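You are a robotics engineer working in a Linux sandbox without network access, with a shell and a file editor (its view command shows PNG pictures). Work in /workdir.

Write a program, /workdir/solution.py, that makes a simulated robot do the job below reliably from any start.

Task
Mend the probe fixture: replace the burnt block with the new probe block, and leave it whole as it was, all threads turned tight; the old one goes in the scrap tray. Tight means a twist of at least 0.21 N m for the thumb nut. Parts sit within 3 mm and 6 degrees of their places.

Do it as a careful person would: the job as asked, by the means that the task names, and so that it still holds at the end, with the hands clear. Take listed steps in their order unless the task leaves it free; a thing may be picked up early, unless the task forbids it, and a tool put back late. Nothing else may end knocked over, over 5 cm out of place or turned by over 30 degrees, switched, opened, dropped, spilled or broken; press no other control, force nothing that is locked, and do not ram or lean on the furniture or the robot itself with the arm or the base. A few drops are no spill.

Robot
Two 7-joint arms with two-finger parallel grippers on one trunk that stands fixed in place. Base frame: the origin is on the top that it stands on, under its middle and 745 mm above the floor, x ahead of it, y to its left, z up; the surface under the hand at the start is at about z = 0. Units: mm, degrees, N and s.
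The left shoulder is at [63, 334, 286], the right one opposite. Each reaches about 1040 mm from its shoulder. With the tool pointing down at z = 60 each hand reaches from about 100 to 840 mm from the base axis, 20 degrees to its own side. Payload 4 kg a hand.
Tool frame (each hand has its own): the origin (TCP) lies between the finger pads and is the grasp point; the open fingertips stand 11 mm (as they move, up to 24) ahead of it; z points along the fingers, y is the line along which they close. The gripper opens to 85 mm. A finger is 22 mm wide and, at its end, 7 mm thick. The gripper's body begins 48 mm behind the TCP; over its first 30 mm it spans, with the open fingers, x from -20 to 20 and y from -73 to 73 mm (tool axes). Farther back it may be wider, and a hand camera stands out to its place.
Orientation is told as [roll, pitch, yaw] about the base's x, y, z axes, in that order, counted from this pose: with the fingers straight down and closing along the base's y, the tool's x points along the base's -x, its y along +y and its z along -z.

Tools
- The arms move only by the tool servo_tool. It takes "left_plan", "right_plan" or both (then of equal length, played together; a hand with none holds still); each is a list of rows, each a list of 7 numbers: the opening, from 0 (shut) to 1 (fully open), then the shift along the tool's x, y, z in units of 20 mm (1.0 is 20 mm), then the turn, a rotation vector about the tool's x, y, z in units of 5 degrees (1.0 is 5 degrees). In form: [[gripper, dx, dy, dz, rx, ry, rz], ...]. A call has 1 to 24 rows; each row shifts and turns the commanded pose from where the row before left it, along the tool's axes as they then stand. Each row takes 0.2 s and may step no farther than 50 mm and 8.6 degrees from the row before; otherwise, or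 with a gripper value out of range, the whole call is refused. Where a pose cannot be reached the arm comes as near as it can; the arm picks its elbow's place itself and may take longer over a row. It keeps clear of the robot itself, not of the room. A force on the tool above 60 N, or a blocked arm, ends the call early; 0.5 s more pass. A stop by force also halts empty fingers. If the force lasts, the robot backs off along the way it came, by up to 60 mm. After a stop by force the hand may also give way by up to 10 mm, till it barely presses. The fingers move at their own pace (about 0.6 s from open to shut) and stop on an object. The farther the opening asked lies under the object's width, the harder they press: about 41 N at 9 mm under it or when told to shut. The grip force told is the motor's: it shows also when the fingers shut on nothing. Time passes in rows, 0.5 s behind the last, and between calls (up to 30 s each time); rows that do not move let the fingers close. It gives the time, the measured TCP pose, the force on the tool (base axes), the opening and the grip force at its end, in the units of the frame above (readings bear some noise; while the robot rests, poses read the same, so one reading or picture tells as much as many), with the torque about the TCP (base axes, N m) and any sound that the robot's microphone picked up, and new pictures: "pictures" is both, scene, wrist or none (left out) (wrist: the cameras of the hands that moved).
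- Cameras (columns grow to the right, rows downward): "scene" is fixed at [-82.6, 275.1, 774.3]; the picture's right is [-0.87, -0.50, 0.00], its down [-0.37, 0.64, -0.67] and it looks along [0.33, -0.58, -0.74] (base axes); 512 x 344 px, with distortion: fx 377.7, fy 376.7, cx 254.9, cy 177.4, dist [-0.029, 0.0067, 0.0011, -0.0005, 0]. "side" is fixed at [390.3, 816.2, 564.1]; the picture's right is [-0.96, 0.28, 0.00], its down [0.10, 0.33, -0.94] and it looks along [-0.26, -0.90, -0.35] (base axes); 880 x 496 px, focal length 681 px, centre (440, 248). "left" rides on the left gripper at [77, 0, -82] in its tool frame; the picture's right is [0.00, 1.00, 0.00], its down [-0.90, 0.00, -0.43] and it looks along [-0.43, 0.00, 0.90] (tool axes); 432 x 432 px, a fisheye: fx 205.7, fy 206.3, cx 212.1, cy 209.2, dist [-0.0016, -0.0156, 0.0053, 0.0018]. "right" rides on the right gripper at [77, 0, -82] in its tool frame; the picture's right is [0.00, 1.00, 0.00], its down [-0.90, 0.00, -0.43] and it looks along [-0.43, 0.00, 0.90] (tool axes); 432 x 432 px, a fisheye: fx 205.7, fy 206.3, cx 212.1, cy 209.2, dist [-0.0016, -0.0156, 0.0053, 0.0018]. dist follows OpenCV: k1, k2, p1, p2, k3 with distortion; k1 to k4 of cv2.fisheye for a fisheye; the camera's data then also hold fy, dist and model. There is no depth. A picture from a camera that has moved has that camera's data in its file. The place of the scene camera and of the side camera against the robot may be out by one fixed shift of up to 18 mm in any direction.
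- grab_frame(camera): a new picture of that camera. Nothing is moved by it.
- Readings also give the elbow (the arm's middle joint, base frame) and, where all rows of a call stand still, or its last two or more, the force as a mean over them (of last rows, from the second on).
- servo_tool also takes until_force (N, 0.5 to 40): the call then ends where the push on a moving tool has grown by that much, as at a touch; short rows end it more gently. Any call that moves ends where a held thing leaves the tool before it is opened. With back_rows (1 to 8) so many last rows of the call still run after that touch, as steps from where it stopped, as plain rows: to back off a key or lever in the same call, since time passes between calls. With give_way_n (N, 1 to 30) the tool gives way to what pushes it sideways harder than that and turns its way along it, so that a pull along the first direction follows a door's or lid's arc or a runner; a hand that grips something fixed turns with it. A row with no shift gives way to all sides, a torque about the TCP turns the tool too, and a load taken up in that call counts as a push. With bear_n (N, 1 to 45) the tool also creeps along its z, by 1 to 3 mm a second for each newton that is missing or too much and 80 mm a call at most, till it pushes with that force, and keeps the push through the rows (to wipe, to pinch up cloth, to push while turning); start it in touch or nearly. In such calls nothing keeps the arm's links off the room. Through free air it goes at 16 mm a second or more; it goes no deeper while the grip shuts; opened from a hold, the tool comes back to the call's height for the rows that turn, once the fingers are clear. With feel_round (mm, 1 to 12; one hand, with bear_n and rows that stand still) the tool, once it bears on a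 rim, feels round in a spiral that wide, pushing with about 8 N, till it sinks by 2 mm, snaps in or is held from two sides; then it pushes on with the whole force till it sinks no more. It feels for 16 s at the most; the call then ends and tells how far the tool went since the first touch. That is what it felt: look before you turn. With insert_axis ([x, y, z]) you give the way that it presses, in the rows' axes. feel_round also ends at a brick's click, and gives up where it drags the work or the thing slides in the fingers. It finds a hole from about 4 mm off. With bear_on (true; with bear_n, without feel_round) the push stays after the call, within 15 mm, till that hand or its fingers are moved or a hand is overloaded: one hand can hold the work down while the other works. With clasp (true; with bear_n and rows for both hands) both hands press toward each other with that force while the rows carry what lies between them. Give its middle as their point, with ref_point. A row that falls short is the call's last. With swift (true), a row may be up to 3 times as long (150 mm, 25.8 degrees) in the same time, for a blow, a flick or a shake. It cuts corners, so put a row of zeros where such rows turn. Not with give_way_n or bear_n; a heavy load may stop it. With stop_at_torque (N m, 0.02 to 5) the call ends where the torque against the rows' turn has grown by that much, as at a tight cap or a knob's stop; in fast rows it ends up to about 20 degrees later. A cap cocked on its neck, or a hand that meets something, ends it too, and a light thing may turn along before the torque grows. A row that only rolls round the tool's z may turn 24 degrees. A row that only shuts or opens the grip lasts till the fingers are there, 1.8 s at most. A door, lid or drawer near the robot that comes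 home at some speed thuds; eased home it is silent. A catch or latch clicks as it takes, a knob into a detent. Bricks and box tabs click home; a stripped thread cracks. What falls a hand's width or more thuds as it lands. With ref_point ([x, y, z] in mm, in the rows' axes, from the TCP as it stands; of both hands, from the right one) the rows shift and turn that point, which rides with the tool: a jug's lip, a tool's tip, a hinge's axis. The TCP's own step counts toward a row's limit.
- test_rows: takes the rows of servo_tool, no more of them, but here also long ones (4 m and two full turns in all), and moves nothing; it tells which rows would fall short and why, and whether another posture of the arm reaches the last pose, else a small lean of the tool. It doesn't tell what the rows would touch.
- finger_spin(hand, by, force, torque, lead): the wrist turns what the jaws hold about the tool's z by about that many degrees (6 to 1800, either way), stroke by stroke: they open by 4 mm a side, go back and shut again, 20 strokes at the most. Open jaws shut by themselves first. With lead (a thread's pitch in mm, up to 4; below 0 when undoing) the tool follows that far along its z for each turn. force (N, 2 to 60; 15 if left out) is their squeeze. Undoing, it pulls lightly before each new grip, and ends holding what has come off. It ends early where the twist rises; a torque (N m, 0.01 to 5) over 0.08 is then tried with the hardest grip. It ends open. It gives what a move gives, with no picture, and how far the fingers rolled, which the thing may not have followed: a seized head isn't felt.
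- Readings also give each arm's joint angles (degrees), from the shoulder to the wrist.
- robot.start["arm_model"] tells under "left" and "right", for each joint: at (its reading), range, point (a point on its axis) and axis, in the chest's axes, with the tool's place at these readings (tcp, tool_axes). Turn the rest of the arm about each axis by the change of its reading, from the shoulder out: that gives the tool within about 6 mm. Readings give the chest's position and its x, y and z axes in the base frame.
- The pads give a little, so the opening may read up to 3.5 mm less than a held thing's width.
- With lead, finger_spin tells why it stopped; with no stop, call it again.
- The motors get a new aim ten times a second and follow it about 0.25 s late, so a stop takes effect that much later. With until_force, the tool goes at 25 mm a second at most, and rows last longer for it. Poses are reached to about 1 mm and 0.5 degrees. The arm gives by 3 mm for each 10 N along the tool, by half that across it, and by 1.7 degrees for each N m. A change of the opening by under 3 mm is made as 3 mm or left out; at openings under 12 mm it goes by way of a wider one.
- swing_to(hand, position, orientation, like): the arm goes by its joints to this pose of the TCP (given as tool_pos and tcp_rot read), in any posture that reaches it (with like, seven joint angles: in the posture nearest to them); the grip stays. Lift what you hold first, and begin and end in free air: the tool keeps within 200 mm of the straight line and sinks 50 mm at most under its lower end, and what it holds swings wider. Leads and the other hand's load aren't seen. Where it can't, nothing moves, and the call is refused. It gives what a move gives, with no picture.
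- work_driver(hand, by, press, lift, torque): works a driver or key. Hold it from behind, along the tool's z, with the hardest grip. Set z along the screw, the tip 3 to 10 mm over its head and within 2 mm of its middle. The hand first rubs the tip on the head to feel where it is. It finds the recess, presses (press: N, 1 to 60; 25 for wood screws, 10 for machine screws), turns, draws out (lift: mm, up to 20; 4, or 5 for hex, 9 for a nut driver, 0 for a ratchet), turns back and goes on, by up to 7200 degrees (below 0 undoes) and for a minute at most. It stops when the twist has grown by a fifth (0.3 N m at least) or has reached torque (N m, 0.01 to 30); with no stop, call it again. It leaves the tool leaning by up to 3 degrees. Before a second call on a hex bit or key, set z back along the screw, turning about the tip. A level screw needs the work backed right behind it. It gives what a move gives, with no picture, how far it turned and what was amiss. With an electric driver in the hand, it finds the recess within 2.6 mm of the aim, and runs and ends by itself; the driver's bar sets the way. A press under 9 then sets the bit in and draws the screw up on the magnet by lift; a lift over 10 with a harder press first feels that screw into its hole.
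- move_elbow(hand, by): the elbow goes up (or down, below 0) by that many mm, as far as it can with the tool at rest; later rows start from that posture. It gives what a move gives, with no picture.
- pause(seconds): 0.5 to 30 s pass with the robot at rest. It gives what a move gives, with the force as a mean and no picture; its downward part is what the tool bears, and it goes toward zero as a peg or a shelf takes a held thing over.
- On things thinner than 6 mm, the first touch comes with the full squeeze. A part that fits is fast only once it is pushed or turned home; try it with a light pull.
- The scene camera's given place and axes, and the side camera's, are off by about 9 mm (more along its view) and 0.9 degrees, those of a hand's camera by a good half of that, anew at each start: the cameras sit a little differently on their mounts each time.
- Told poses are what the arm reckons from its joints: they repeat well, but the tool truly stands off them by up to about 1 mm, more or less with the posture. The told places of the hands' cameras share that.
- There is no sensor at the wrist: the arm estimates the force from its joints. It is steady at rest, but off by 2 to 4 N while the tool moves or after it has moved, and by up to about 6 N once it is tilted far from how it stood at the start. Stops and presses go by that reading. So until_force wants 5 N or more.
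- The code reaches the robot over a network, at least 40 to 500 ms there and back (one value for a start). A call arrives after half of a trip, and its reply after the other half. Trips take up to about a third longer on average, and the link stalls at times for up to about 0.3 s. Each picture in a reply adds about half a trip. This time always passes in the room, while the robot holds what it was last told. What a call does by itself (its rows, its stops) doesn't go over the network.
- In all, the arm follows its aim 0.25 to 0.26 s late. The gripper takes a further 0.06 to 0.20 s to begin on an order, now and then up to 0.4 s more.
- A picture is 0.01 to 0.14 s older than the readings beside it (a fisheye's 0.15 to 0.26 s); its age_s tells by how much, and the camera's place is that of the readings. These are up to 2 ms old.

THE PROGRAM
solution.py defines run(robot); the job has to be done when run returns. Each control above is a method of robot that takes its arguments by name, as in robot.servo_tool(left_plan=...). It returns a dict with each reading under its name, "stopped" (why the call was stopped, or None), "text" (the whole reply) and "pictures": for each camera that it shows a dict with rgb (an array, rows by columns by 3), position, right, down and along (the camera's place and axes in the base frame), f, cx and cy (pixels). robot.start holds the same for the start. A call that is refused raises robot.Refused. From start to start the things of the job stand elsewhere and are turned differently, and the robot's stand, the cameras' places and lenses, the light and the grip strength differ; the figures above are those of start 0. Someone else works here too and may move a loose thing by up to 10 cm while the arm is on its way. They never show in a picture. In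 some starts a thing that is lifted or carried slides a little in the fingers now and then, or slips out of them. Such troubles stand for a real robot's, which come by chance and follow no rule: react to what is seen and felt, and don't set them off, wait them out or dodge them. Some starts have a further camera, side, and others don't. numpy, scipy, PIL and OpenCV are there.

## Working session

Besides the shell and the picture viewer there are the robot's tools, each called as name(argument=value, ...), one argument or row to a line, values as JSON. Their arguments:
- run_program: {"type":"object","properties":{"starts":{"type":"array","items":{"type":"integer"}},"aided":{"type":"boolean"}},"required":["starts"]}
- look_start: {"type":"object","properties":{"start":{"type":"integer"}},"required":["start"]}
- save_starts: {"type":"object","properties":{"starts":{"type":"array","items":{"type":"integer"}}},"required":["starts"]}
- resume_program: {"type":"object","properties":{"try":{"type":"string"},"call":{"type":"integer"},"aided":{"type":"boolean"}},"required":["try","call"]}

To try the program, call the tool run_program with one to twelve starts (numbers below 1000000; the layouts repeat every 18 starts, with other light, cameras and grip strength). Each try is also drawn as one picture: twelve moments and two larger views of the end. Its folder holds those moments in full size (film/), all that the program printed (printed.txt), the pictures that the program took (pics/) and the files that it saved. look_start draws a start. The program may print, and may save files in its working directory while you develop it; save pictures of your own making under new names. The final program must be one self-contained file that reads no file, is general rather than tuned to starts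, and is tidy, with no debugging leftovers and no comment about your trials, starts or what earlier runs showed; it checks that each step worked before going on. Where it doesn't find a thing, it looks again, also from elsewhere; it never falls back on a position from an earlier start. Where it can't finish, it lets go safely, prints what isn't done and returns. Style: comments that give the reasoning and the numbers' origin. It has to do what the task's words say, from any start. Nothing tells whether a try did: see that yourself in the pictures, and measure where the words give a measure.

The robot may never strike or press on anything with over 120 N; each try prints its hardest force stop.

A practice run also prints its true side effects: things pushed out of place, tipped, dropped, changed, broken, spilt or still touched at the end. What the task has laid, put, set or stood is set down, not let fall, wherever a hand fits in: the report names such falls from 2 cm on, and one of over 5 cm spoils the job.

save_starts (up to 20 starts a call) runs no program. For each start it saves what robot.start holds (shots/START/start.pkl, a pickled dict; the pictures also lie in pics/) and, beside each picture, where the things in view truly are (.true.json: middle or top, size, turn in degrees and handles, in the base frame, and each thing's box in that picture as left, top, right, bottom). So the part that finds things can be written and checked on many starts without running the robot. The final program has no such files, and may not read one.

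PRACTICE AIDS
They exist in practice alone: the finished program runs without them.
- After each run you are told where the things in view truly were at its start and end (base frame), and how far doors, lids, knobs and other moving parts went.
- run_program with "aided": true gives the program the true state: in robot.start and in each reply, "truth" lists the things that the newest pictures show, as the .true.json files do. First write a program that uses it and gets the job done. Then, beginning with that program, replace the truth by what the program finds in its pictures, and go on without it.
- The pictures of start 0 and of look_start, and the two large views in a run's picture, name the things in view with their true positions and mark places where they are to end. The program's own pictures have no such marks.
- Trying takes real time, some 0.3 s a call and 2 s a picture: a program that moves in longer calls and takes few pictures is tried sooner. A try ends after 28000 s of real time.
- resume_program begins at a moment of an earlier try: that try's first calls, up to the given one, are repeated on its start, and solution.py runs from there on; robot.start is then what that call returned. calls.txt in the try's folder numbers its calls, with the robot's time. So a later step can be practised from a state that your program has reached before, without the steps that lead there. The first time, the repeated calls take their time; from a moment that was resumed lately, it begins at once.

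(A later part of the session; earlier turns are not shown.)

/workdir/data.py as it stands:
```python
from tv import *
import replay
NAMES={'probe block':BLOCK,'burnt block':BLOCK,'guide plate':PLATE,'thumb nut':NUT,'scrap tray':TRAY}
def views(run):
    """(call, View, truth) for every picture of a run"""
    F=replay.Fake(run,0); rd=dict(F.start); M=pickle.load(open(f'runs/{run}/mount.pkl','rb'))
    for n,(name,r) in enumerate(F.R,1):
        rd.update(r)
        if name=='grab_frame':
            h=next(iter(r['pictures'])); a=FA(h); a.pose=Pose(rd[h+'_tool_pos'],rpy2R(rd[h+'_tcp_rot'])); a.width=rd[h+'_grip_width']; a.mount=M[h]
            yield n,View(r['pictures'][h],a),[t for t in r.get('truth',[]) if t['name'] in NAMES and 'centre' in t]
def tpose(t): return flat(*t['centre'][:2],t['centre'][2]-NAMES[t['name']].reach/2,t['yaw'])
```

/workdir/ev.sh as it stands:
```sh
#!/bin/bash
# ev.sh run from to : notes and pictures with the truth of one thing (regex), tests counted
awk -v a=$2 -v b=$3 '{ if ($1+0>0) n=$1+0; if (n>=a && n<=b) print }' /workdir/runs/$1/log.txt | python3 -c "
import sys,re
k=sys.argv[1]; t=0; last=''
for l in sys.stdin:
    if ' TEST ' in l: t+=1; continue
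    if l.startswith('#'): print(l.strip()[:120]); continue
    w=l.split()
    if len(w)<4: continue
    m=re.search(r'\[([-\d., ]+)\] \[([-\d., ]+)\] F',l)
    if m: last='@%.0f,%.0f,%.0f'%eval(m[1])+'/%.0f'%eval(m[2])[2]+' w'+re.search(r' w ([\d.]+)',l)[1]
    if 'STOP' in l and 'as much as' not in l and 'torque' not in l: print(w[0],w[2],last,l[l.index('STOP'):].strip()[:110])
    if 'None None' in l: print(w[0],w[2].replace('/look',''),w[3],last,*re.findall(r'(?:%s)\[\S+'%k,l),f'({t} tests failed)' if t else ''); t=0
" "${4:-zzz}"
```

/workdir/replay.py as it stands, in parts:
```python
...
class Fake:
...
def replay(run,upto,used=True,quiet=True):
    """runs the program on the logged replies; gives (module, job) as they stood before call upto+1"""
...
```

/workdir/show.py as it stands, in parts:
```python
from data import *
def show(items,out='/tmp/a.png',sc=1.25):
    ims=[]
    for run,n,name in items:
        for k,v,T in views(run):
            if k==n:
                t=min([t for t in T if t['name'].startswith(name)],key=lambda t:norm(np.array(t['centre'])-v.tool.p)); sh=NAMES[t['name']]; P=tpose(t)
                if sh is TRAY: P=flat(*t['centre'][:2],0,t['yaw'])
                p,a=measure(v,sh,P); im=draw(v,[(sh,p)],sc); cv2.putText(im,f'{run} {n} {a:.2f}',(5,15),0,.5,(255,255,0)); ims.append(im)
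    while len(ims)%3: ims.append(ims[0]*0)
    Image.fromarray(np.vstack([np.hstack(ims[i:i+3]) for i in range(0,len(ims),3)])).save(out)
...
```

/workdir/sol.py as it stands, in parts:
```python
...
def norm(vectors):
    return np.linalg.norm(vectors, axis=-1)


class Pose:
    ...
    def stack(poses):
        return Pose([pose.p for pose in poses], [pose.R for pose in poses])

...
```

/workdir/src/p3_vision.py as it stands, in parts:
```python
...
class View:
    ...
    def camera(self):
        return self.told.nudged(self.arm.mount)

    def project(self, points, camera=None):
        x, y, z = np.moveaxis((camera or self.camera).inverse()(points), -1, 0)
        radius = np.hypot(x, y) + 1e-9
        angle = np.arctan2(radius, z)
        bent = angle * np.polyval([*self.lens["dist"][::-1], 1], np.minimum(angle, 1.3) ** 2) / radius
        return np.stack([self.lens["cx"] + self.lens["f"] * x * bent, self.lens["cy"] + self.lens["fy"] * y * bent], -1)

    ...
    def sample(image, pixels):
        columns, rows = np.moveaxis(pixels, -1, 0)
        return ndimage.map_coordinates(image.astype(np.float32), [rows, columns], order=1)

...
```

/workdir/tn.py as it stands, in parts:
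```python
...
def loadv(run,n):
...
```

```bash
cd /workdir; n=$(grep INJECTED runs/021_start8/log.txt | head -1 | cut -d' ' -f1); ./ev.sh 021_start8 $n 103 thumb | cut -c1-150 | head -20; echo; n=$(grep INJECTED runs/021_start9/log.txt | head -1 | cut -d' ' -f1); ./ev.sh 021_start9 $n 130 thumb | cut -c1-150 | head -30;  echo; n=$(grep INJECTED runs/021_start4/log.txt | head -1 | cut -d' ' -f1); ./ev.sh 021_start4 $n 176 thumb | cut -c1-150 | head -40
```

```text
87 set_aside/follow @252,-144,81/156 w18.0 STOP INJECTED drop 1
## Trouble with the thumb nut: INJECTED drop 1.
92 search/watch l @252,-145,215/150 w41.2 thumb[281,-101,8]-35/180 thumb[65,-169,8]-137/0 
95 search/watch l @216,-108,155/150 w41.2 thumb[281,-101,8]-35/180 thumb[65,-169,8]-137/0 
98 search/watch l @286,-110,155/60 w41.2 thumb[281,-101,8]-35/180 thumb[65,-169,8]-137/0 
102 search/watch l @286,-178,155/-120 w41.2 thumb[281,-101,8]-35/180 thumb[65,-169,8]-137/0 
#. locate thumb nut [283.2 -93.5  11.6] 70 108 0.69
## Trouble with the thumb nut: no hand can get at the thumb nut.

53 set_aside/follow @32,-168,56/150 w18.0 STOP INJECTED drop 1
## Trouble with the thumb nut: INJECTED drop 1.
58 search/watch l @33,-169,215/150 w40.7 thumb[127,47,58]-90/0 thumb[33,-168,8]-154/0 
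61 search/watch l @34,-168,154/150 w40.7 thumb[127,47,58]-90/0 thumb[33,-168,8]-154/0 
64 search/watch l @34,-168,155/30 w40.7 thumb[127,47,58]-90/0 thumb[33,-168,8]-154/0 
67 search/watch l @34,-169,155/-30 w40.7 thumb[127,47,58]-90/0 thumb[33,-168,8]-154/0 
#. locate thumb nut [  39.1 -163.5   12.5] -142 97 0.94
76 search/watch l @39,-164,215/120 w0.0 thumb[127,47,58]-90/0 thumb[33,-168,8]-154/0 
79 search/watch l @32,-98,155/120 w0.0 thumb[127,47,58]-90/0 thumb[33,-168,8]-154/0 
82 search/watch l @33,-168,154/30 w0.0 thumb[127,47,58]-90/0 thumb[33,-168,8]-154/0 
86 search/watch l @33,-168,155/-150 w0.0 thumb[127,47,58]-90/0 thumb[33,-168,8]-154/0 
#. locate thumb nut [  28.9 -161.6   12.6] -56 95 0.96
95 search/watch l @29,-162,215/120 w0.0 thumb[127,47,58]-90/0 thumb[33,-168,8]-154/0 
98 search/watch l @33,-99,155/120 w0.0 thumb[127,47,58]-90/0 thumb[33,-168,8]-154/0 
101 search/watch l @33,-169,155/30 w0.0 thumb[127,47,58]-90/0 thumb[33,-168,8]-154/0 
105 search/watch l @33,-169,154/-150 w0.0 thumb[127,47,58]-90/0 thumb[33,-168,8]-154/0 
#. locate thumb nut [  36.1 -175.7   12.2] -69 94 0.96
115 search/watch l @36,-176,215/120 w0.0 thumb[127,47,58]-90/0 thumb[33,-168,8]-154/0 (1 tests failed)
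118 search/watch l @33,-99,156/120 w0.0 thumb[127,47,58]-90/0 thumb[33,-168,8]-154/0 
121 search/watch l @33,-169,155/30 w0.0 thumb[127,47,58]-90/0 thumb[33,-168,8]-154/0 
125 search/watch l @33,-169,156/-150 w0.0 thumb[127,47,58]-90/0 thumb[33,-168,8]-154/0 
#. locate thumb nut [  27.9 -161.7   12.4] -52 94 0.97

53 set_aside/follow @92,144,70/-4 w18.0 STOP INJECTED drop 1
## Trouble with the thumb nut: INJECTED drop 1.
58 search/watch r @92,145,215/-30 w40.3 thumb[177,197,58]-90/0 thumb[109,108,8]-67/180 
61 search/watch r @108,40,155/-60 w40.9 thumb[177,197,58]-90/0 thumb[109,108,8]-67/180 
64 search/watch r @109,111,155/-150 w40.3 thumb[177,197,58]-90/0 thumb[109,108,8]-67/180 
68 search/watch r @108,110,155/30 w40.9 thumb[177,197,58]-90/0 thumb[109,108,8]-67/180 
#. locate thumb nut [115.1 101.7  12. ] -46 102 0.91
77 search/watch r @115,102,214/-120 w0.0 thumb[177,197,58]-90/0 thumb[109,108,8]-67/180 
80 search/watch r @111,39,155/-120 w0.0 thumb[177,197,58]-90/0 thumb[109,108,8]-67/180 
83 search/watch r @111,109,155/-30 w0.0 thumb[177,197,58]-90/0 thumb[109,108,8]-67/180 
87 search/watch r @112,109,155/150 w0.0 thumb[177,197,58]-90/0 thumb[109,108,8]-67/180 
#. locate thumb nut [105.7 110.9  10.5] 60 133 0.95
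#. fitted [113.  104.3  -4.7] 56 19.0 0.89
96 search/watch r @113,104,215/-90 w0.0 thumb[177,197,58]-90/0 thumb[112,68,8]-70/180 
99 search/watch r @113,70,155/-90 w0.0 thumb[177,197,58]-90/0 thumb[112,68,8]-70/180 
102 search/watch r @113,69,155/-180 w0.0 thumb[177,197,58]-90/0 thumb[112,68,8]-70/180 
106 search/watch r @113,70,155/0 w0.0 thumb[177,197,58]-90/0 thumb[112,68,8]-70/180 
#. locate thumb nut [120.6  66.3  11.8] -171 109 0.89
115 search/watch r @121,67,215/-90 w0.0 thumb[177,197,58]-90/0 thumb[112,68,8]-70/180 
118 search/watch r @116,2,155/-90 w0.0 thumb[177,197,58]-90/0 thumb[112,68,8]-70/180 
121 search/watch r @116,72,155/180 w0.0 thumb[177,197,58]-90/0 thumb[112,68,8]-70/180 
125 search/watch r @115,71,155/-0 w0.0 thumb[177,197,58]-90/0 thumb[112,68,8]-70/180 
#. locate thumb nut [121.4  66.2  11.9] -177 103 0.85
134 search/watch r @122,66,215/-90 w0.0 thumb[177,197,58]-90/0 thumb[112,68,8]-70/180 
137 search/watch r @114,1,155/-90 w0.0 thumb[177,197,58]-90/0 thumb[112,68,8]-70/180 
140 search/watch r @113,72,155/-180 w0.0 thumb[177,197,58]-90/0 thumb[112,68,8]-70/180 
144 search/watch r @114,72,154/0 w0.0 thumb[177,197,58]-90/0 thumb[112,68,8]-70/180 
#. locate thumb nut [105.4  66.4  11.5] -7 112 0.87
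153 search/watch r @105,67,214/-90 w0.0 thumb[177,197,58]-90/0 thumb[111,68,8]-70/180 
156 search/watch r @111,70,155/-90 w0.0 thumb[177,197,58]-90/0 thumb[111,68,8]-70/180 
159 search/watch r @112,70,156/180 w0.0 thumb[177,197,58]-90/0 thumb[111,68,8]-70/180 
163 search/watch r @112,70,155/-0 w0.0 thumb[177,197,58]-90/0 thumb[111,68,8]-70/180 
#. locate thumb nut [119.   65.1  11.6] -7 112 0.89
172 search/watch r @119,65,215/-120 w0.0 
174 search/watch/follow @336,-270,167/170 w0.0 STOP stopped in row 11 (right hand): the arm was blocked (upper arm on something outside); the commande
## Trouble with the thumb nut: stopped in row 11 (right hand): the arm was blocked (upper arm on something outside); the
```

```bash
cd /workdir; cat > crop.py <<'E'
from data import *
def crops(spec,name='thumb',out='/tmp/a.png',half=45,sc=2,per=8,fn=None):
    ims=[]
    for run,ns,near in spec:
        for k,v,T in views(run):
            if k in ns:
                c=min([t['centre'] for t in T if t['name'].startswith(name)] or [near],key=lambda c:norm(np.array(c)-near)); u=v.project(np.array(c,float)).astype(int)
                im=np.clip((v.rgb/2.2)**.8*255,0,255).astype(np.uint8)
                if fn: im=np.vstack([cv2.getRectSubPix(i,(2*half,2*half),(float(u[0]),float(u[1]))) for i in (im,fn(v))])
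                else: im=cv2.getRectSubPix(im,(2*half,2*half),(float(u[0]),float(u[1])))
                im=cv2.resize(im,None,fx=sc,fy=sc,interpolation=cv2.INTER_CUBIC); cv2.putText(im,f'{run[-2:]} {k}',(3,12),0,.4,(255,255,0)); ims.append(im)
    while len(ims)%per: ims.append(ims[0]*0)
    Image.fromarray(np.vstack([np.hstack(ims[i:i+per]) for i in range(0,len(ims),per)])).save(out)
E
grep -n "thumb\[[-0-9,]*1[45]\]" runs/016_start*/log.txt runs/017*/log.txt runs/019*/log.txt 2>/dev/null | grep -o "^runs/[0-9a-z_]*/log.txt:[0-9]*:[0-9]* \|thumb\[[-0-9,]*,1[45]\][-0-9/]*" | paste - - | head; python - <<'E'
from crop import *
def cl(v):
    l=np.log(cv2.GaussianBlur(v.rgb,(0,0),.8)); red,blue=l[...,0]-l[...,1],l[...,2]-l[...,1]
    return (np.stack([v.classes['yellow'],blue<-.7,(red-blue)>.45],-1)*255).astype(np.uint8)
crops([('021_start8',(92,95,98,102),(281,-101,8)),('021_start9',(58,61,64,67),(33,-168,8)),('021_start1',(76,80,86,89),(167,-256,61)),('021_start4',(58,61,64,68),(109,108,8))],fn=cl,half=32,sc=3)
E
```

```text
runs/016_start2/log.txt:74:85 	thumb[107,122,15]-59/90
runs/016_start2/log.txt:76:88 	thumb[107,122,15]-59/90
runs/016_start2/log.txt:78:91 	thumb[107,122,15]-59/90
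runs/016_start2/log.txt:80:94 	thumb[107,122,15]-59/90
runs/016_start2/log.txt:82:97 	thumb[107,122,15]-59/90
runs/016_start2/log.txt:84:100 	thumb[107,122,15]-59/90
runs/016_start2/log.txt:86:103 	thumb[107,122,15]-59/90
runs/016_start2/log.txt:88:106 	thumb[107,122,15]-59/90
runs/016_start2/log.txt:91:109 	thumb[107,122,15]-59/90
runs/016_start2/log.txt:102:121 	thumb[107,122,15]-59/90
```

View /tmp/a.png

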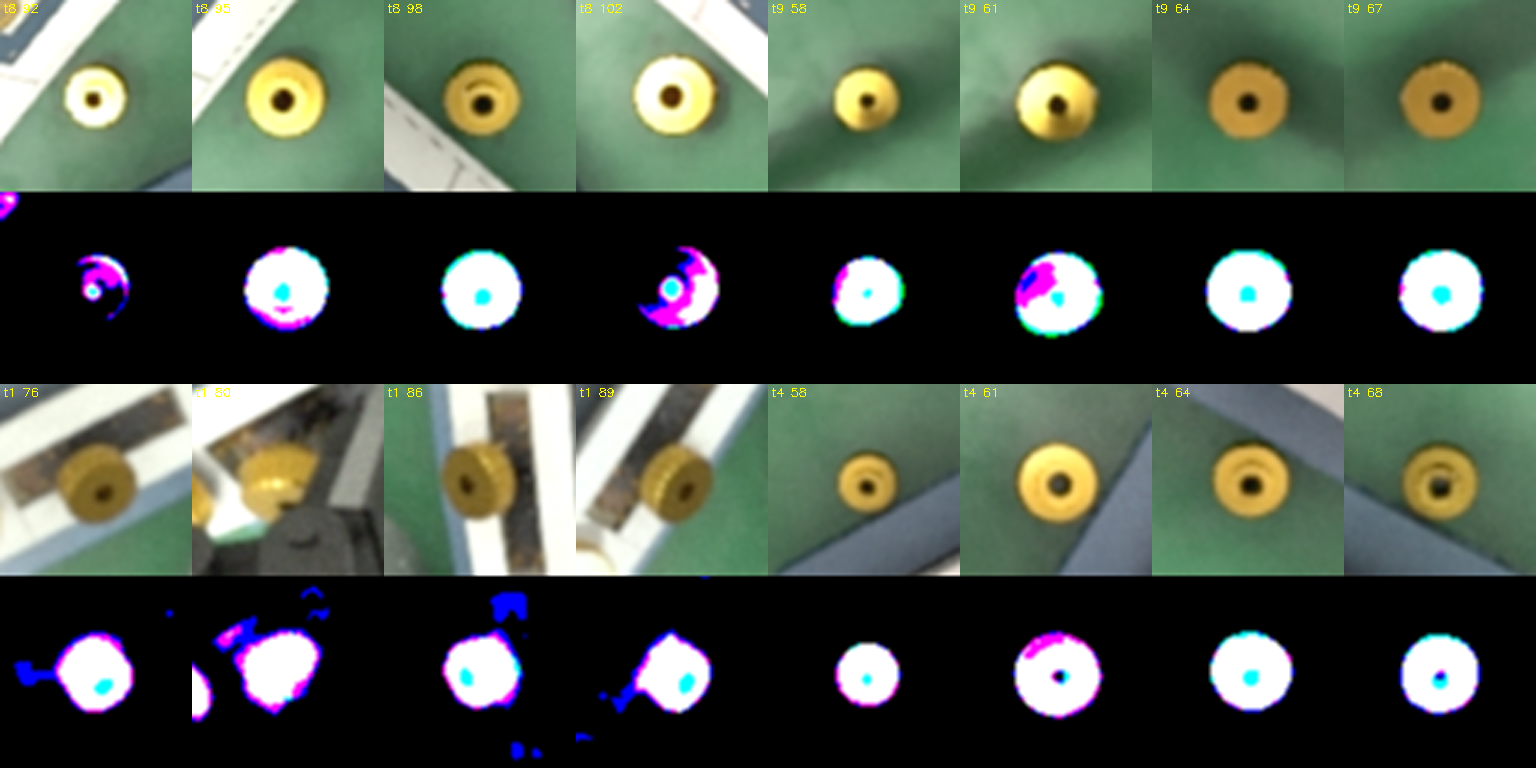

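```bash
cd /workdir; ls runs/016_start2 | head -30 | tr '\n' ' '; python - <<'E'
from crop import *
import replay
# closest / most oblique views
for run,near in (('021_start4',(111,68,8)),('021_start8',(281,-101,8))):
    L=[]
    for k,v,T in views(run):
        for t in T:
            if t['name']=='thumb nut' and t['tilt']>170:
                d=np.array(t['centre'])-v.camera.p; L.append((k,round(norm(d)),round(np.degrees(np.arccos(-d[2]/norm(d))))))
    print(run,L)
E
grep -m3 -o '"name": "thumb nut"[^}]*}' -r start0/pics/*.json shots/0/pics/*true.json | head -3 | cut -c1-400
```

```text
calls.txt film film.png log.txt mount.pkl pics printed.txt replies.pkl sol_used.py solution.py v003.pkl v006.pkl v012.pkl v015.pkl v018.pkl v021.pkl v024.pkl v027.pkl v051.pkl v056.pkl v059.pkl v085.pkl v088.pkl v091.pkl v094.pkl v097.pkl v100.pkl v103.pkl v106.pkl v109.pkl 021_start4 [(58, 313, 21), (61, 235, 9), (64, 244, 18), (68, 244, 18), (77, 301, 14), (80, 236, 10), (83, 245, 18), (87, 245, 18), (96, 314, 21), (99, 245, 18), (102, 245, 18), (106, 244, 18), (115, 302, 14), (118, 233, 2), (121, 245, 19), (125, 244, 17), (134, 301, 14), (137, 232, 2), (140, 245, 18), (144, 244, 17), (153, 302, 14), (156, 244, 18), (159, 245, 18), (163, 245, 18)]
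021_start8 [(92, 307, 17), (95, 237, 11), (98, 247, 20), (102, 236, 11)]
shots/0/pics/000_left.true.json:"name": "thumb nut", "centre": [177.0, -203.0, 58.0], "size": [30.0, 30.0, 16.0], "yaw": -90.0, "tilt": 0, "foot_top_z": [50.0, 66.0], "box": [113, 20, 135, 39]}
shots/0/pics/000_left.true.json:"name": "thumb nut", "centre": [177.0, -327.0, 58.0], "size": [30.0, 30.0, 16.0], "yaw": -90.0, "tilt": 0, "foot_top_z": [50.0, 66.0], "box": [64, 35, 86, 56]}
shots/0/pics/000_right.true.json:"name": "thumb nut", "centre": [177.0, -203.0, 58.0], "size": [30.0, 30.0, 16.0], "yaw": -90.0, "tilt": 0, "foot_top_z": [50.0, 66.0], "box": [346, 35, 372, 61]}
```

```bash
cd /workdir; python - <<'E'
from tn import *
ims=[]
def cr(v,c,half,size=256,txt=''):
    u=v.project(np.array(c,float)); im=np.clip((v.rgb/2.2)**.7*255,0,255).astype(np.uint8)
    im=cv2.resize(cv2.getRectSubPix(im,(2*half,2*half),(float(u[0]),float(u[1]))),(size,size),interpolation=cv2.INTER_CUBIC); cv2.putText(im,txt,(3,12),0,.4,(255,255,0)); return im
for n in (85,88,91,94,97,100):
    try:
        v,T=loadv('016_start2',n); d=norm(v.camera.p-[107,122,15]); ims.append(cr(v,(107,122,15),int(30*206/d),txt=f'{n} {d:.0f}'))
    except Exception as e: print(n,e)
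from data import views
L=[]
for run in ('019_start8','019_start9','019_start3'):
  for k,v,T in views(run):
    for t in T:
        if t['name']=='thumb nut':
            d=np.array(t['centre'])-v.camera.p; ang=np.degrees(np.arccos(-d[2]/norm(d)))
            if ang>50 and norm(d)<230 and v.sample(v.clear,v.project(np.array([t['centre']],float)))[0]>.9: L.append((norm(d)/np.sin(np.radians(ang))**3,cr(v,t['centre'],int(30*206/norm(d)),txt=f"{run[-1]} {k} {norm(d):.0f} {ang:.0f} z{t['centre'][2]}")))
ims+=[i for _,i in sorted(L,key=lambda x:x[0])[:12-len(ims)]]
while len(ims)%6: ims.append(ims[0]*0)
Image.fromarray(np.vstack([np.hstack(ims[i:i+6]) for i in range(0,len(ims),6)])).save('/tmp/a.png')
E
```

```text
(no output)
```

View /tmp/a.png

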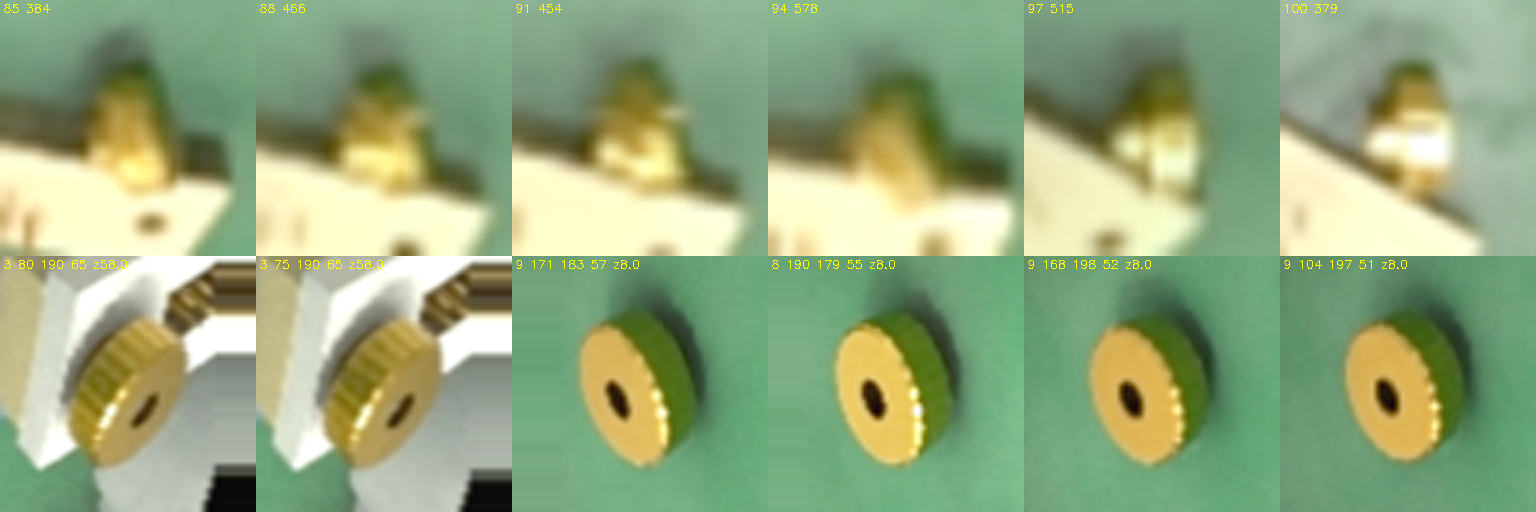

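```bash
cd /workdir; python - <<'E'
import replay,numpy as np,glob
F=replay.Fake('021_start4',0); print(F.start['right_elbow'],F.start['right_joint angles'])
last=None
for n,(name,r) in enumerate(F.R,1):
    if 'right_elbow' in r and (last is None or abs(r['right_elbow'][1]-last)>25 or 170<n<176 or r['stopped'] and 'block' in r['stopped']):
        last=r['right_elbow'][1]; print(n,name[:5],np.round(r['right_tool_pos']),round(r['right_tcp_rot'][2]),'elbow',np.round(r['right_elbow']),np.round(r['right_joint angles']),(r['stopped'] or '')[30:70])
E
grep -c . runs/021_start4/log.txt; grep -l "blocked" runs/0*/log.txt
```

```text
[167.0, -211.1, 675.0] [50.2, 22.3, 3.7, 76.1, -1.4, 81.7, 133.4]
1 servo [376.  19. 319.] 0 elbow [ 167. -211.  675.] [ 50.  22.   4.  76.  -1.  82. 133.] 
4 servo [ 297. -273.  368.] -165 elbow [   3. -385.  699.] [ 40. -11.  21. 104.   4.  86.  -4.] 
11 servo [181. 129. 315.] -120 elbow [ 127. -177.  672.] [ 68.  24. -10.  76.   4.  81. -19.] 
17 servo [180. 140. 144.] -30 elbow [ 212. -125.  620.] [ 55.  38. -34.  92.  24.  58.  54.] 
20 servo [180. 140. 145.] 150 elbow [ 86. -99. 637.] [ 85.  33.  14.  93. -10.  54. -97.] 
29 servo [177.  73. 103.] -120 elbow [ 144. -134.  648.] [ 68.  31.  -7. 108.   6.  41. -19.] 
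35 servo [177.  72.  78.] 164 elbow [ -5. -63. 604.] [105.  40.  48. 111. -41.  47. -51.] 
49 servo [177.  72.  87.] -16 elbow [ 368. -152.  510.] [ 32.  59. -74. 108.  63.  68.  34.] 
53 servo [ 92. 144.  70.] -4 elbow [314. -56. 479.] [ 49.  63. -72.  98.  64.  70.  39.] 
57 servo [ 92. 145. 215.] -30 elbow [ 280. -103.  563.] [ 48.  50. -76.  86.  48.  82.  24.] 
60 servo [108.  40. 155.] -60 elbow [ 287. -176.  605.] [ 36.  42. -73. 112.  45.  63.  -9.] 
63 servo [109. 111. 155.] -150 elbow [ 208. -137.  629.] [ 54.  36. -45.  99.  30.  58. -81.] 
66 servo [108. 110. 155.] 30 elbow [ 337. -102.  506.] [ 41.  59. -85.  99.  60.  81.  73.] 
72 servo [109. 108.  40.] -139 elbow [231. -75. 574.] [ 58.  47. -41. 106.  44.  44. -82.] 
74 servo [114. 103. 125.] -139 elbow [ 230. -128.  613.] [ 52.  40. -49. 103.  36.  55. -75.] 
76 servo [115. 102. 214.] -120 elbow [ 229. -169.  636.] [ 46.  34. -59.  95.  32.  68. -52.] 
82 servo [111. 109. 155.] -30 elbow [ 312. -119.  548.] [ 42.  52. -76.  99.  53.  74.  19.] 
89 servo [108. 146.  50.] -85 elbow [272. -61. 530.] [ 53.  55. -54.  98.  54.  56. -33.] 
93 servo [111. 103. 126.] -85 elbow [ 274. -121.  582.] [ 46.  46. -62. 102.  46.  61. -30.] 
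95 servo [113. 104. 215.] -90 elbow [ 258. -161.  617.] [ 42.  39. -68.  95.  38.  72. -28.] 
108 servo [82. 73. 65.] -100 elbow [256. -96. 575.] [ 52.  47. -55. 112.  52.  50. -55.] 
112 servo [105.  69. 125.] -100 elbow [ 263. -144.  604.] [ 44.  42. -61. 109.  44.  57. -45.] 
114 servo [121.  67. 215.] -90 elbow [ 265. -195.  627.] [ 36.  37. -72. 101.  37.  70. -28.] 
120 servo [116.  72. 155.] 180 elbow [ 195. -169.  651.] [  52.   30.  -43.  106.   25.   53. -106.] 
123 servo [116.  71. 155.] 0 elbow [ 345. -135.  527.] [ 36.  56. -86. 106.  58.  78.  42.] 
127 servo [85. 71. 66.] -97 elbow [264. -97. 571.] [ 50.  48. -56. 112.  53.  51. -52.] 
131 servo [109.  67. 124.] -97 elbow [ 274. -144.  597.] [ 43.  43. -63. 109.  46.  58. -44.] 
133 servo [122.  66. 215.] -90 elbow [ 274. -193.  621.] [ 35.  38. -74. 101.  39.  71. -30.] 
142 servo [114.  72. 155.] 0 elbow [ 347. -132.  521.] [ 36.  57. -87. 106.  59.  79.  42.] 
146 servo [80. 62. 69.] -82 elbow [281. -99. 559.] [ 48.  50. -62. 114.  57.  54. -42.] 
150 servo [104.  65. 124.] -81 elbow [ 292. -139.  580.] [ 41.  46. -69. 110.  50.  61. -33.] 
152 servo [105.  67. 214.] -90 elbow [ 271. -183.  619.] [ 37.  38. -75. 102.  39.  72. -33.] 
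155 servo [111.  70. 155.] -90 elbow [ 280. -157.  600.] [ 40.  42. -69. 106.  45.  64. -36.] 
161 servo [112.  70. 155.] 0 elbow [ 351. -130.  515.] [ 36.  58. -88. 106.  59.  80.  40.] 
165 servo [82. 77. 64.] -108 elbow [265. -91. 565.] [ 51.  49. -57. 111.  54.  52. -64.] 
169 servo [105.  69. 124.] -108 elbow [ 276. -140.  593.] [ 43.  44. -64. 109.  47.  59. -56.] 
171 servo [119.  65. 215.] -120 elbow [ 257. -197.  633.] [ 36.  35. -70. 101.  35.  69. -56.] 
174 servo [ 336. -270.  167.] 170 elbow [ 156. -426.  684.] [-41.  20. -65. 126.  24.  48. -49.] : the arm was blocked (upper arm on some
175 servo [ 336. -270.  167.] 170 elbow [ 156. -426.  684.] [-41.  20. -65. 126.  24.  48. -49.] 
178 servo [118.  65. 215.] -120 elbow [ 250. -195.  636.] [ 38.  34. -68. 101.  34.  69. -56.] 
181 servo [ 360. -304.  164.] 162 elbow [ 161. -435.  680.] [-43.  21. -60. 124.  25.  48. -50.] : the arm was blocked (upper arm on some
185 servo [120.  65. 215.] -120 elbow [ 250. -199.  638.] [ 37.  34. -68. 102.  34.  68. -55.] 
188 servo [ 359. -306.  164.] 162 elbow [ 157. -425.  684.] [-41.  20. -56. 123.  22.  48. -46.] : the arm was blocked (upper arm on some
192 servo [118.  64. 215.] -120 elbow [ 243. -199.  641.] [ 38.  33. -67. 102.  33.  68. -54.] 
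195 servo [ 381. -332.  161.] 155 elbow [ 167. -425.  681.] [-38.  21. -48. 120.  21.  47. -46.] : the arm was blocked (upper arm on some
199 servo [118.  65. 214.] -120 elbow [ 237. -200.  645.] [ 39.  32. -65. 102.  32.  67. -53.] 
202 servo [ 394. -359.  155.] 150 elbow [ 176. -435.  677.] [-39.  22. -44. 118.  22.  47. -48.] 
205 servo [ 396. -356.  157.] 155 elbow [ 175. -435.  677.] [-40.  22. -46. 118.  22.  48. -44.]  the arm was blocked (upper arm on somet
209 servo [118.  65. 216.] -120 elbow [ 238. -201.  645.] [ 38.  32. -65. 101.  31.  67. -52.] 
212 servo [ 394. -360.  156.] 150 elbow [ 173. -435.  677.] [-40.  22. -45. 119.  21.  47. -47.] 
215 servo [ 394. -357.  157.] 157 elbow [ 172. -435.  678.] [-40.  22. -46. 119.  22.  47. -42.]  the arm was blocked (upper arm on somet
219 servo [121.  67. 216.] -120 elbow [ 237. -200.  645.] [ 39.  32. -64. 101.  32.  67. -53.] 
223 servo [ 394. -364.  155.] 150 elbow [ 174. -435.  677.] [-40.  22. -44. 118.  21.  47. -46.] 
226 servo [ 395. -362.  158.] 156 elbow [ 172. -435.  678.] [-40.  22. -45. 119.  22.  47. -42.]  the arm was blocked (upper arm on somet
230 servo [118.  64. 215.] -120 elbow [ 235. -202.  647.] [ 39.  32. -64. 102.  31.  66. -52.] 
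233 servo [ 393. -361.  154.] 150 elbow [ 174. -432.  678.] [-39.  22. -43. 119.  20.  46. -46.] 
236 servo [ 394. -357.  157.] 162 elbow [ 172. -425.  680.] [-38.  21. -42. 119.  20.  46. -35.]  the arm was blocked (upper arm on somet
241 servo [ 290. -300.  370.] -180 elbow [ -20. -246.  690.] [-50. -15. -40. 104. -10.  88.  11.] 
201
runs/021_start4/log.txt
```

View /workdir/runs/021_start4/film.png

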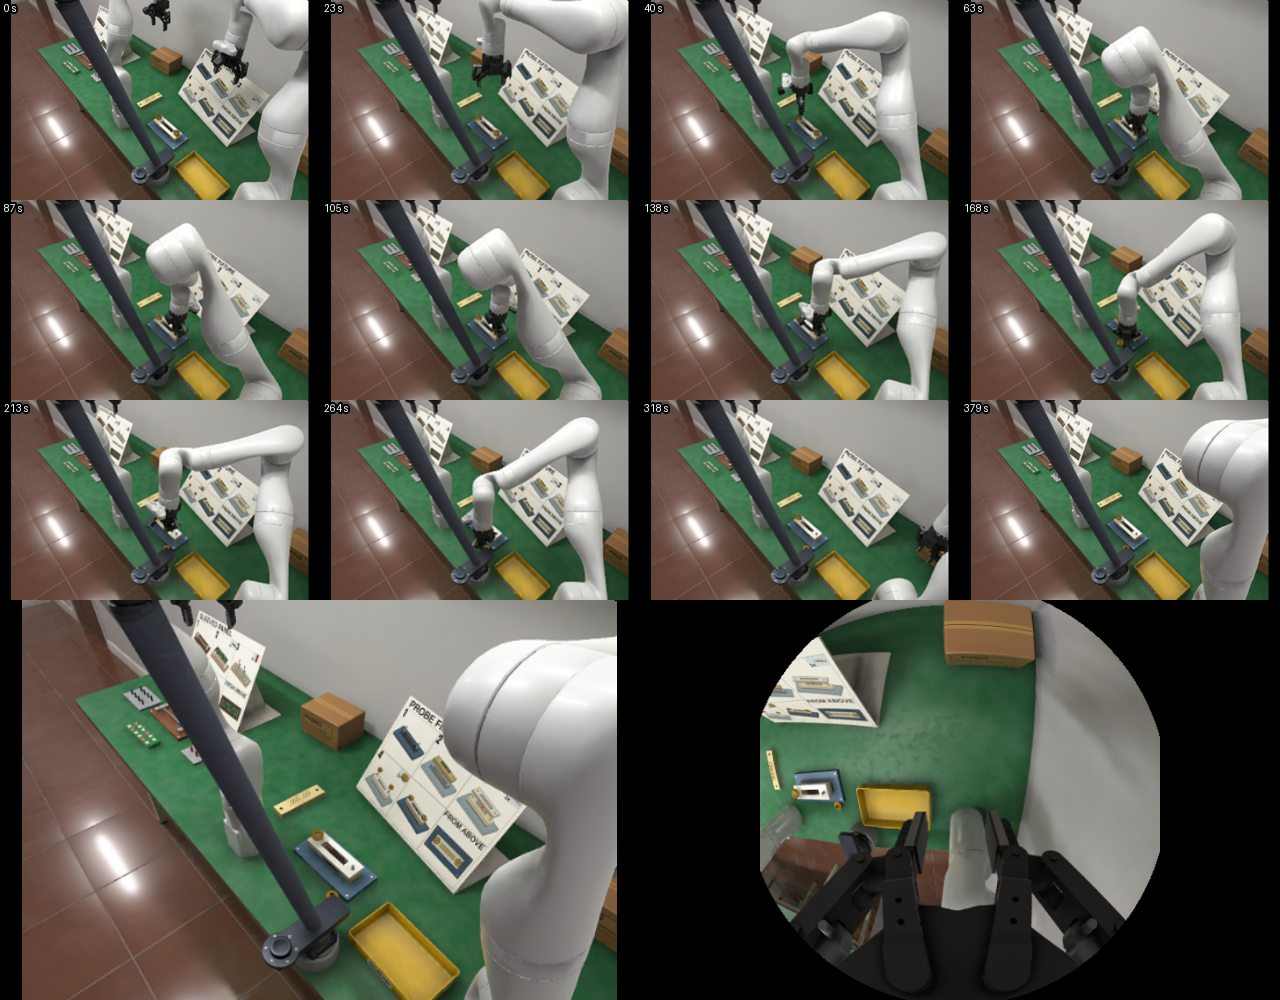

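```bash
cd /workdir && wc -l src/*.py && cat src/p1_geom.py src/p2_shapes.py
```

```text
  135 src/p1_geom.py
  127 src/p2_shapes.py
  231 src/p3_vision.py
   88 src/p4_room.py
  272 src/p5_arm.py
  305 src/p6_bench.py
  515 src/p7_job.py
 1673 total
"""Mends the probe fixture.

Both thumb nuts and the guide plate are taken off and laid on the mat, the burnt block goes into
the scrap tray, and the new block, the plate and the nuts go on in that order, the nuts turned
tight. One arm works at a time. Every part is measured from close by before it is gripped and again
in the fingers before it is put down; one that has been moved or has slipped out is looked for.
"""

import collections
import contextlib
import functools
import itertools
import operator
import re

import cv2
import numpy as np
from scipy import ndimage
from scipy.sparse import csgraph
from scipy.spatial.transform import Rotation

# ---------------------------------------------------------------------------------------------
# Geometry. Millimetres and degrees, in the robot's base frame unless said otherwise.

DOWN = np.diag([-1.0, 1.0, -1.0])  # the tool's axes at roll = pitch = yaw = 0
UP = np.array([0.0, 0.0, 1.0])
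first = operator.itemgetter(0)
debug = lambda *a: None


def turn(vector):
    """Rotation matrix of a rotation vector."""
    return Rotation.from_rotvec(vector, degrees=True).as_matrix()


def turn_of(matrix):
    return Rotation.from_matrix(matrix).as_rotvec(degrees=True)


def wrap(angle, period=360.0):
    return (angle + period / 2) % period - period / 2


def bearing(vector):
    return np.degrees(np.arctan2(vector[..., 1], vector[..., 0]))


def norm(vectors):
    return np.linalg.norm(vectors, axis=-1)


class Pose:
    """A frame: p is its origin and the columns of R are its axes. Both may be stacks of many."""

    def __init__(self, p=(0, 0, 0), R=np.eye(3)):
        self.p, self.R = np.array(p, float), np.array(R, float)

    def __matmul__(self, other):
        return Pose(self.p + self.R @ other.p, self.R @ other.R)

    def __call__(self, points):
        return np.asarray(points, float) @ self.R.swapaxes(-1, -2) + (self.p if self.p.ndim == 1 else self.p[:, None])

    @staticmethod
    def stack(poses):
        return Pose([pose.p for pose in poses], [pose.R for pose in poses])

    def inverse(self):
        return Pose(-self.R.T @ self.p, self.R.T)

    def moved(self, shift):
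        return Pose(self.p + shift, self.R)

    def at_height(self, z):
        return Pose([self.p[0], self.p[1], z], self.R)

    def spun(self, angle):
        """Turned about the vertical through its origin."""
        return Pose(self.p, turn([0, 0, angle]) @ self.R)

    def nudged(self, six):
        """Shifted along and turned about its own axes."""
        return self @ Pose(six[:3], turn(six[3:]))

    def toward(self, other, share):
        shift, rotation = (np.multiply.outer(share, way) for way in (other.p - self.p, turn_of(self.R.T @ other.R)))
        return Pose(self.p + shift, self.R @ turn(rotation))

    def gap(self, other):
        """Distance and angle to another pose."""
        return float(norm(other.p - self.p)), float(norm(turn_of(self.R.T @ other.R)))

    @property
    def yaw(self):
        """Heading of the x axis, read off the y axis so that it holds for a leaning tool too."""
        return wrap(bearing(self.R[..., 1]) - np.copysign(90, self.R[..., 2, 2]))

    @property
    def tilt(self):
        return float(np.degrees(np.arccos(np.clip(self.R[2, 2], -1, 1))))


def flat(x, y, z, yaw):
    return Pose([x, y, z], turn([0, 0, yaw]))


def hand_down(x, y, z, yaw, lean=0.0):
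    """Tool pose with the fingers down and the camera standing out toward yaw.

    A positive lean tips the wrist toward the camera's side; the fingers still close level.
    """
    return Pose([x, y, z], turn([0, 0, yaw]) @ turn([0, lean, 0]) @ np.diag([1.0, -1.0, -1.0]))


def box_points(low, high, step):
    """Points on the faces of a box, at most a step apart."""
    axes = [np.linspace(a, b, int(np.ceil(abs(b - a) / step)) + 1) for a, b in zip(low, high)]
    grid = np.stack(np.meshgrid(*axes, indexing="ij"), -1).reshape(-1, 3)
    return grid[((grid == low) | (grid == high)).any(1)]


def robust_fit(residuals, spread, scale, rounds=5):
    """Parameters that make the residuals small; each is held to zero by its prior spread.

    Residuals well over scale count little (Cauchy weights), so a few false edges do no harm.
    """
    spread = np.asarray(spread, float)
    x, free = np.zeros(len(spread)), np.flatnonzero(spread)
    for _ in range(rounds):
        r = residuals(x)
        J = np.column_stack([(residuals(x + 0.01 * np.eye(len(x))[i]) - r) / 0.01 for i in free])
        w = 1 / (scale ** 2 + r ** 2)
        prior = spread[free] ** -2.0
        x[free] -= np.linalg.solve(J.T @ (w[:, None] * J) + np.diag(prior), J.T @ (w * r) + prior * x[free])
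    return x


# ---------------------------------------------------------------------------------------------
# The parts and the hand. Sizes and heights are those of the fixture's parts as measured.

STUD_X = 62.0      # the two studs stand this far from the fixture's middle
STUD_TOP = 63.0    # their tips, which are narrower than the thread below
NUT_PITCH = 1.25
NUT_TRAVEL = 2200  # degrees from tight to free
TRAY_FLOOR = 4.0
TRAY_WALL = 6.0


class Shape:
    """An upright box or disc with its origin in the middle of its underside.

    colour names its pixel class. Each of its contrasts weighs red, green and blue so that the shape is
    brighter than something it may be seen against. reach is its height with what sticks out of its top.
    """

    def __init__(self, size, colour=None, contrasts=(), reach=None, disc=False, holes=()):
        self.size, self.colour, self.contrasts, self.disc = np.array(size, float), colour, contrasts, disc
        self.height, self.reach = size[2], reach or size[2]
        self.half = self.size[:2] / 2
        self.hull = box_points([*-self.half, 0], [*self.half, self.reach], 12)
        self.symmetry = range(0, 360, 30 if disc else 180)  # turns that leave it as it was
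        # Points on the edges of the top, and the normals that point off it. The sides are too
        # dark to be told from the mat.
        rim = self.circle(0, self.half[0], 28) if disc else self.rectangle(*self.half)
        edges = rim + [(point, -out) for x in holes for point, out in self.circle(x, 4.3, 14)]
        self.points = np.array([point for point, _ in edges]) + self.height * UP
        self.normals = np.array([out for _, out in edges])
        # Points just inside and just outside the rim. A disc's side shows its colour too.
        self.inner, self.outer = ((self.points + way * self.normals)[:len(rim):2] for way in (-2.5, 3))
        if disc:
            self.inner = np.vstack([self.inner - depth * UP for depth in (1.5, self.height - 1.5)])

    @staticmethod
    def circle(x, radius, count):
        outs = [np.array([np.cos(a), np.sin(a), 0]) for a in np.arange(count) * 2 * np.pi / count]
        return [(radius * out + [x, 0, 0], out) for out in outs]

    @staticmethod
    def rectangle(a, b):
        along = [np.linspace(3 - h, h - 3, int(h / 2.5)) for h in (a, b)]
        return ([(np.array([x, s * b, 0]), np.array([0.0, s, 0])) for s in (-1, 1) for x in along[0]]
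                + [(np.array([s * a, y, 0]), np.array([s, 0.0, 0])) for s in (-1, 1) for y in along[1]])

    def outside(self, points):
        """How far points of its own frame lie outside its footprint; below zero they are inside."""
        if self.disc:
            return norm(points[..., :2]) - self.half[0]
        d = np.abs(points[..., :2]) - self.half
        return norm(np.maximum(d, 0)) + np.minimum(d.max(-1), 0)


BASE = Shape((200, 100, 12), "blue", [(-0.4, -0.4, 1.2)])
BLOCK = Shape((150, 40, 16), "cream", [(1, -0.2, -0.2)], reach=30, holes=(-STUD_X, STUD_X))
PLATE = Shape((150, 48, 10), "white", [(1, -0.2, -0.2)], holes=(-STUD_X, STUD_X))
NUT = Shape((30, 30, 16), "yellow", [(1, 0, -1.05), (1.2, -0.5, -0.3)], disc=True, holes=(0,))  # dull, or in glare
TRAY = Shape((200, 120, 40), "yellow", [(1.2, -0.5, -0.5)])
PEDESTAL = Shape((144, 27, 24))  # it stands on the base and bears the block
STUD = Shape((9, 9, STUD_TOP), disc=True)
SEAT = {BLOCK: 24.0, PLATE: 40.0, NUT: 50.0}  # the height of each part's underside on the fixture


def headroom(points, bodies, margin=1.5):
    """How high the points are over those (shape, pose) bodies that they are above or next to."""
    least = np.inf
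    for shape, pose in bodies:
        local = pose.inverse()(points)
        d = shape.outside(local)
        over = (d < margin) & (d > (-TRAY_WALL - margin if shape is TRAY else -np.inf))
        least = min(least, local[over, 2].min(initial=np.inf) - shape.reach)
    return least


def fingertip(width):
    """How far the fingertips stand ahead of the TCP: they swing on 57 mm links as they close."""
    return 24.3 - 57 + np.sqrt(57 ** 2 - ((width - 13) / 2) ** 2)


def hand_boxes(width):
    """The hand in tool axes as boxes (low corner, high corner), with the fingers this far apart."""
    y, tip = width / 2, fingertip(width)
    boxes = [([-20, -25, -78], [20, 25, -54]),       # palm
             ([-42, -55, -160], [42, 55, -72]),      # gripper body
             ([-75, -20, -115], [-42, 20, -70]),     # box on the far side
             ([42, -22, -140], [95, 22, -66]),       # hand camera
             ([42, -48, -185], [88, 48, -135]),      # the arm's own camera
             ([-50, -50, -260], [50, 50, -160]),     # wrist tube
             ([-70, -70, -370], [70, 70, -260])]     # wrist joint
    for low, high in (([-11, y, tip - 38], [11, y + 8, tip]),               # pad
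                      ([-16, y, -48], [16, y + 26, tip - 38]),              # links
                      ([-20, 25, -78], [20, 62 + y / 4, -48])):             # knuckle
        boxes += [(low, high), ([low[0], -high[1], low[2]], [high[0], -low[1], high[2]])]
    return boxes


@functools.cache
def hand_points(width):
    """Points on the hand; on the fingers they are so close that no stud passes between them."""
    return np.vstack([box_points(low, high, 8 if high[2] > 0 else 12 if high[2] > -100 else 30)
                      for low, high in hand_boxes(width)])


def load_of(shape, grip):
    """Points on the hand and on what it holds, in tool axes."""
    return [hand_points(shape.size[1]), grip.inverse()(shape.hull)]


class Thing:
    """A part or the tray, with its pose and its place.

    The place is "fixture", "tray" or "mat" for a thing that lies there as it should, "stud" for a
    nut that is on its thread but not tight, "astray" for a part that has fallen onto something or
    stands on edge, "hand" while it is held and None while it is lost.
    """

    def __init__(self, name, shape, home=None):
        self.name, self.shape, self.home = name, shape, home
        self.pose = self.place = None
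        self.stud = 0.0       # a nut's place along the fixture
        self.grip = None      # while it is held: the tool's pose in the thing's frame
        self.direct = False   # whether that grip serves to take it home
        self.stops = []       # where it was picked up without getting home from there
        self.unfit = set()    # arms that turned out to have no room to work on it
```

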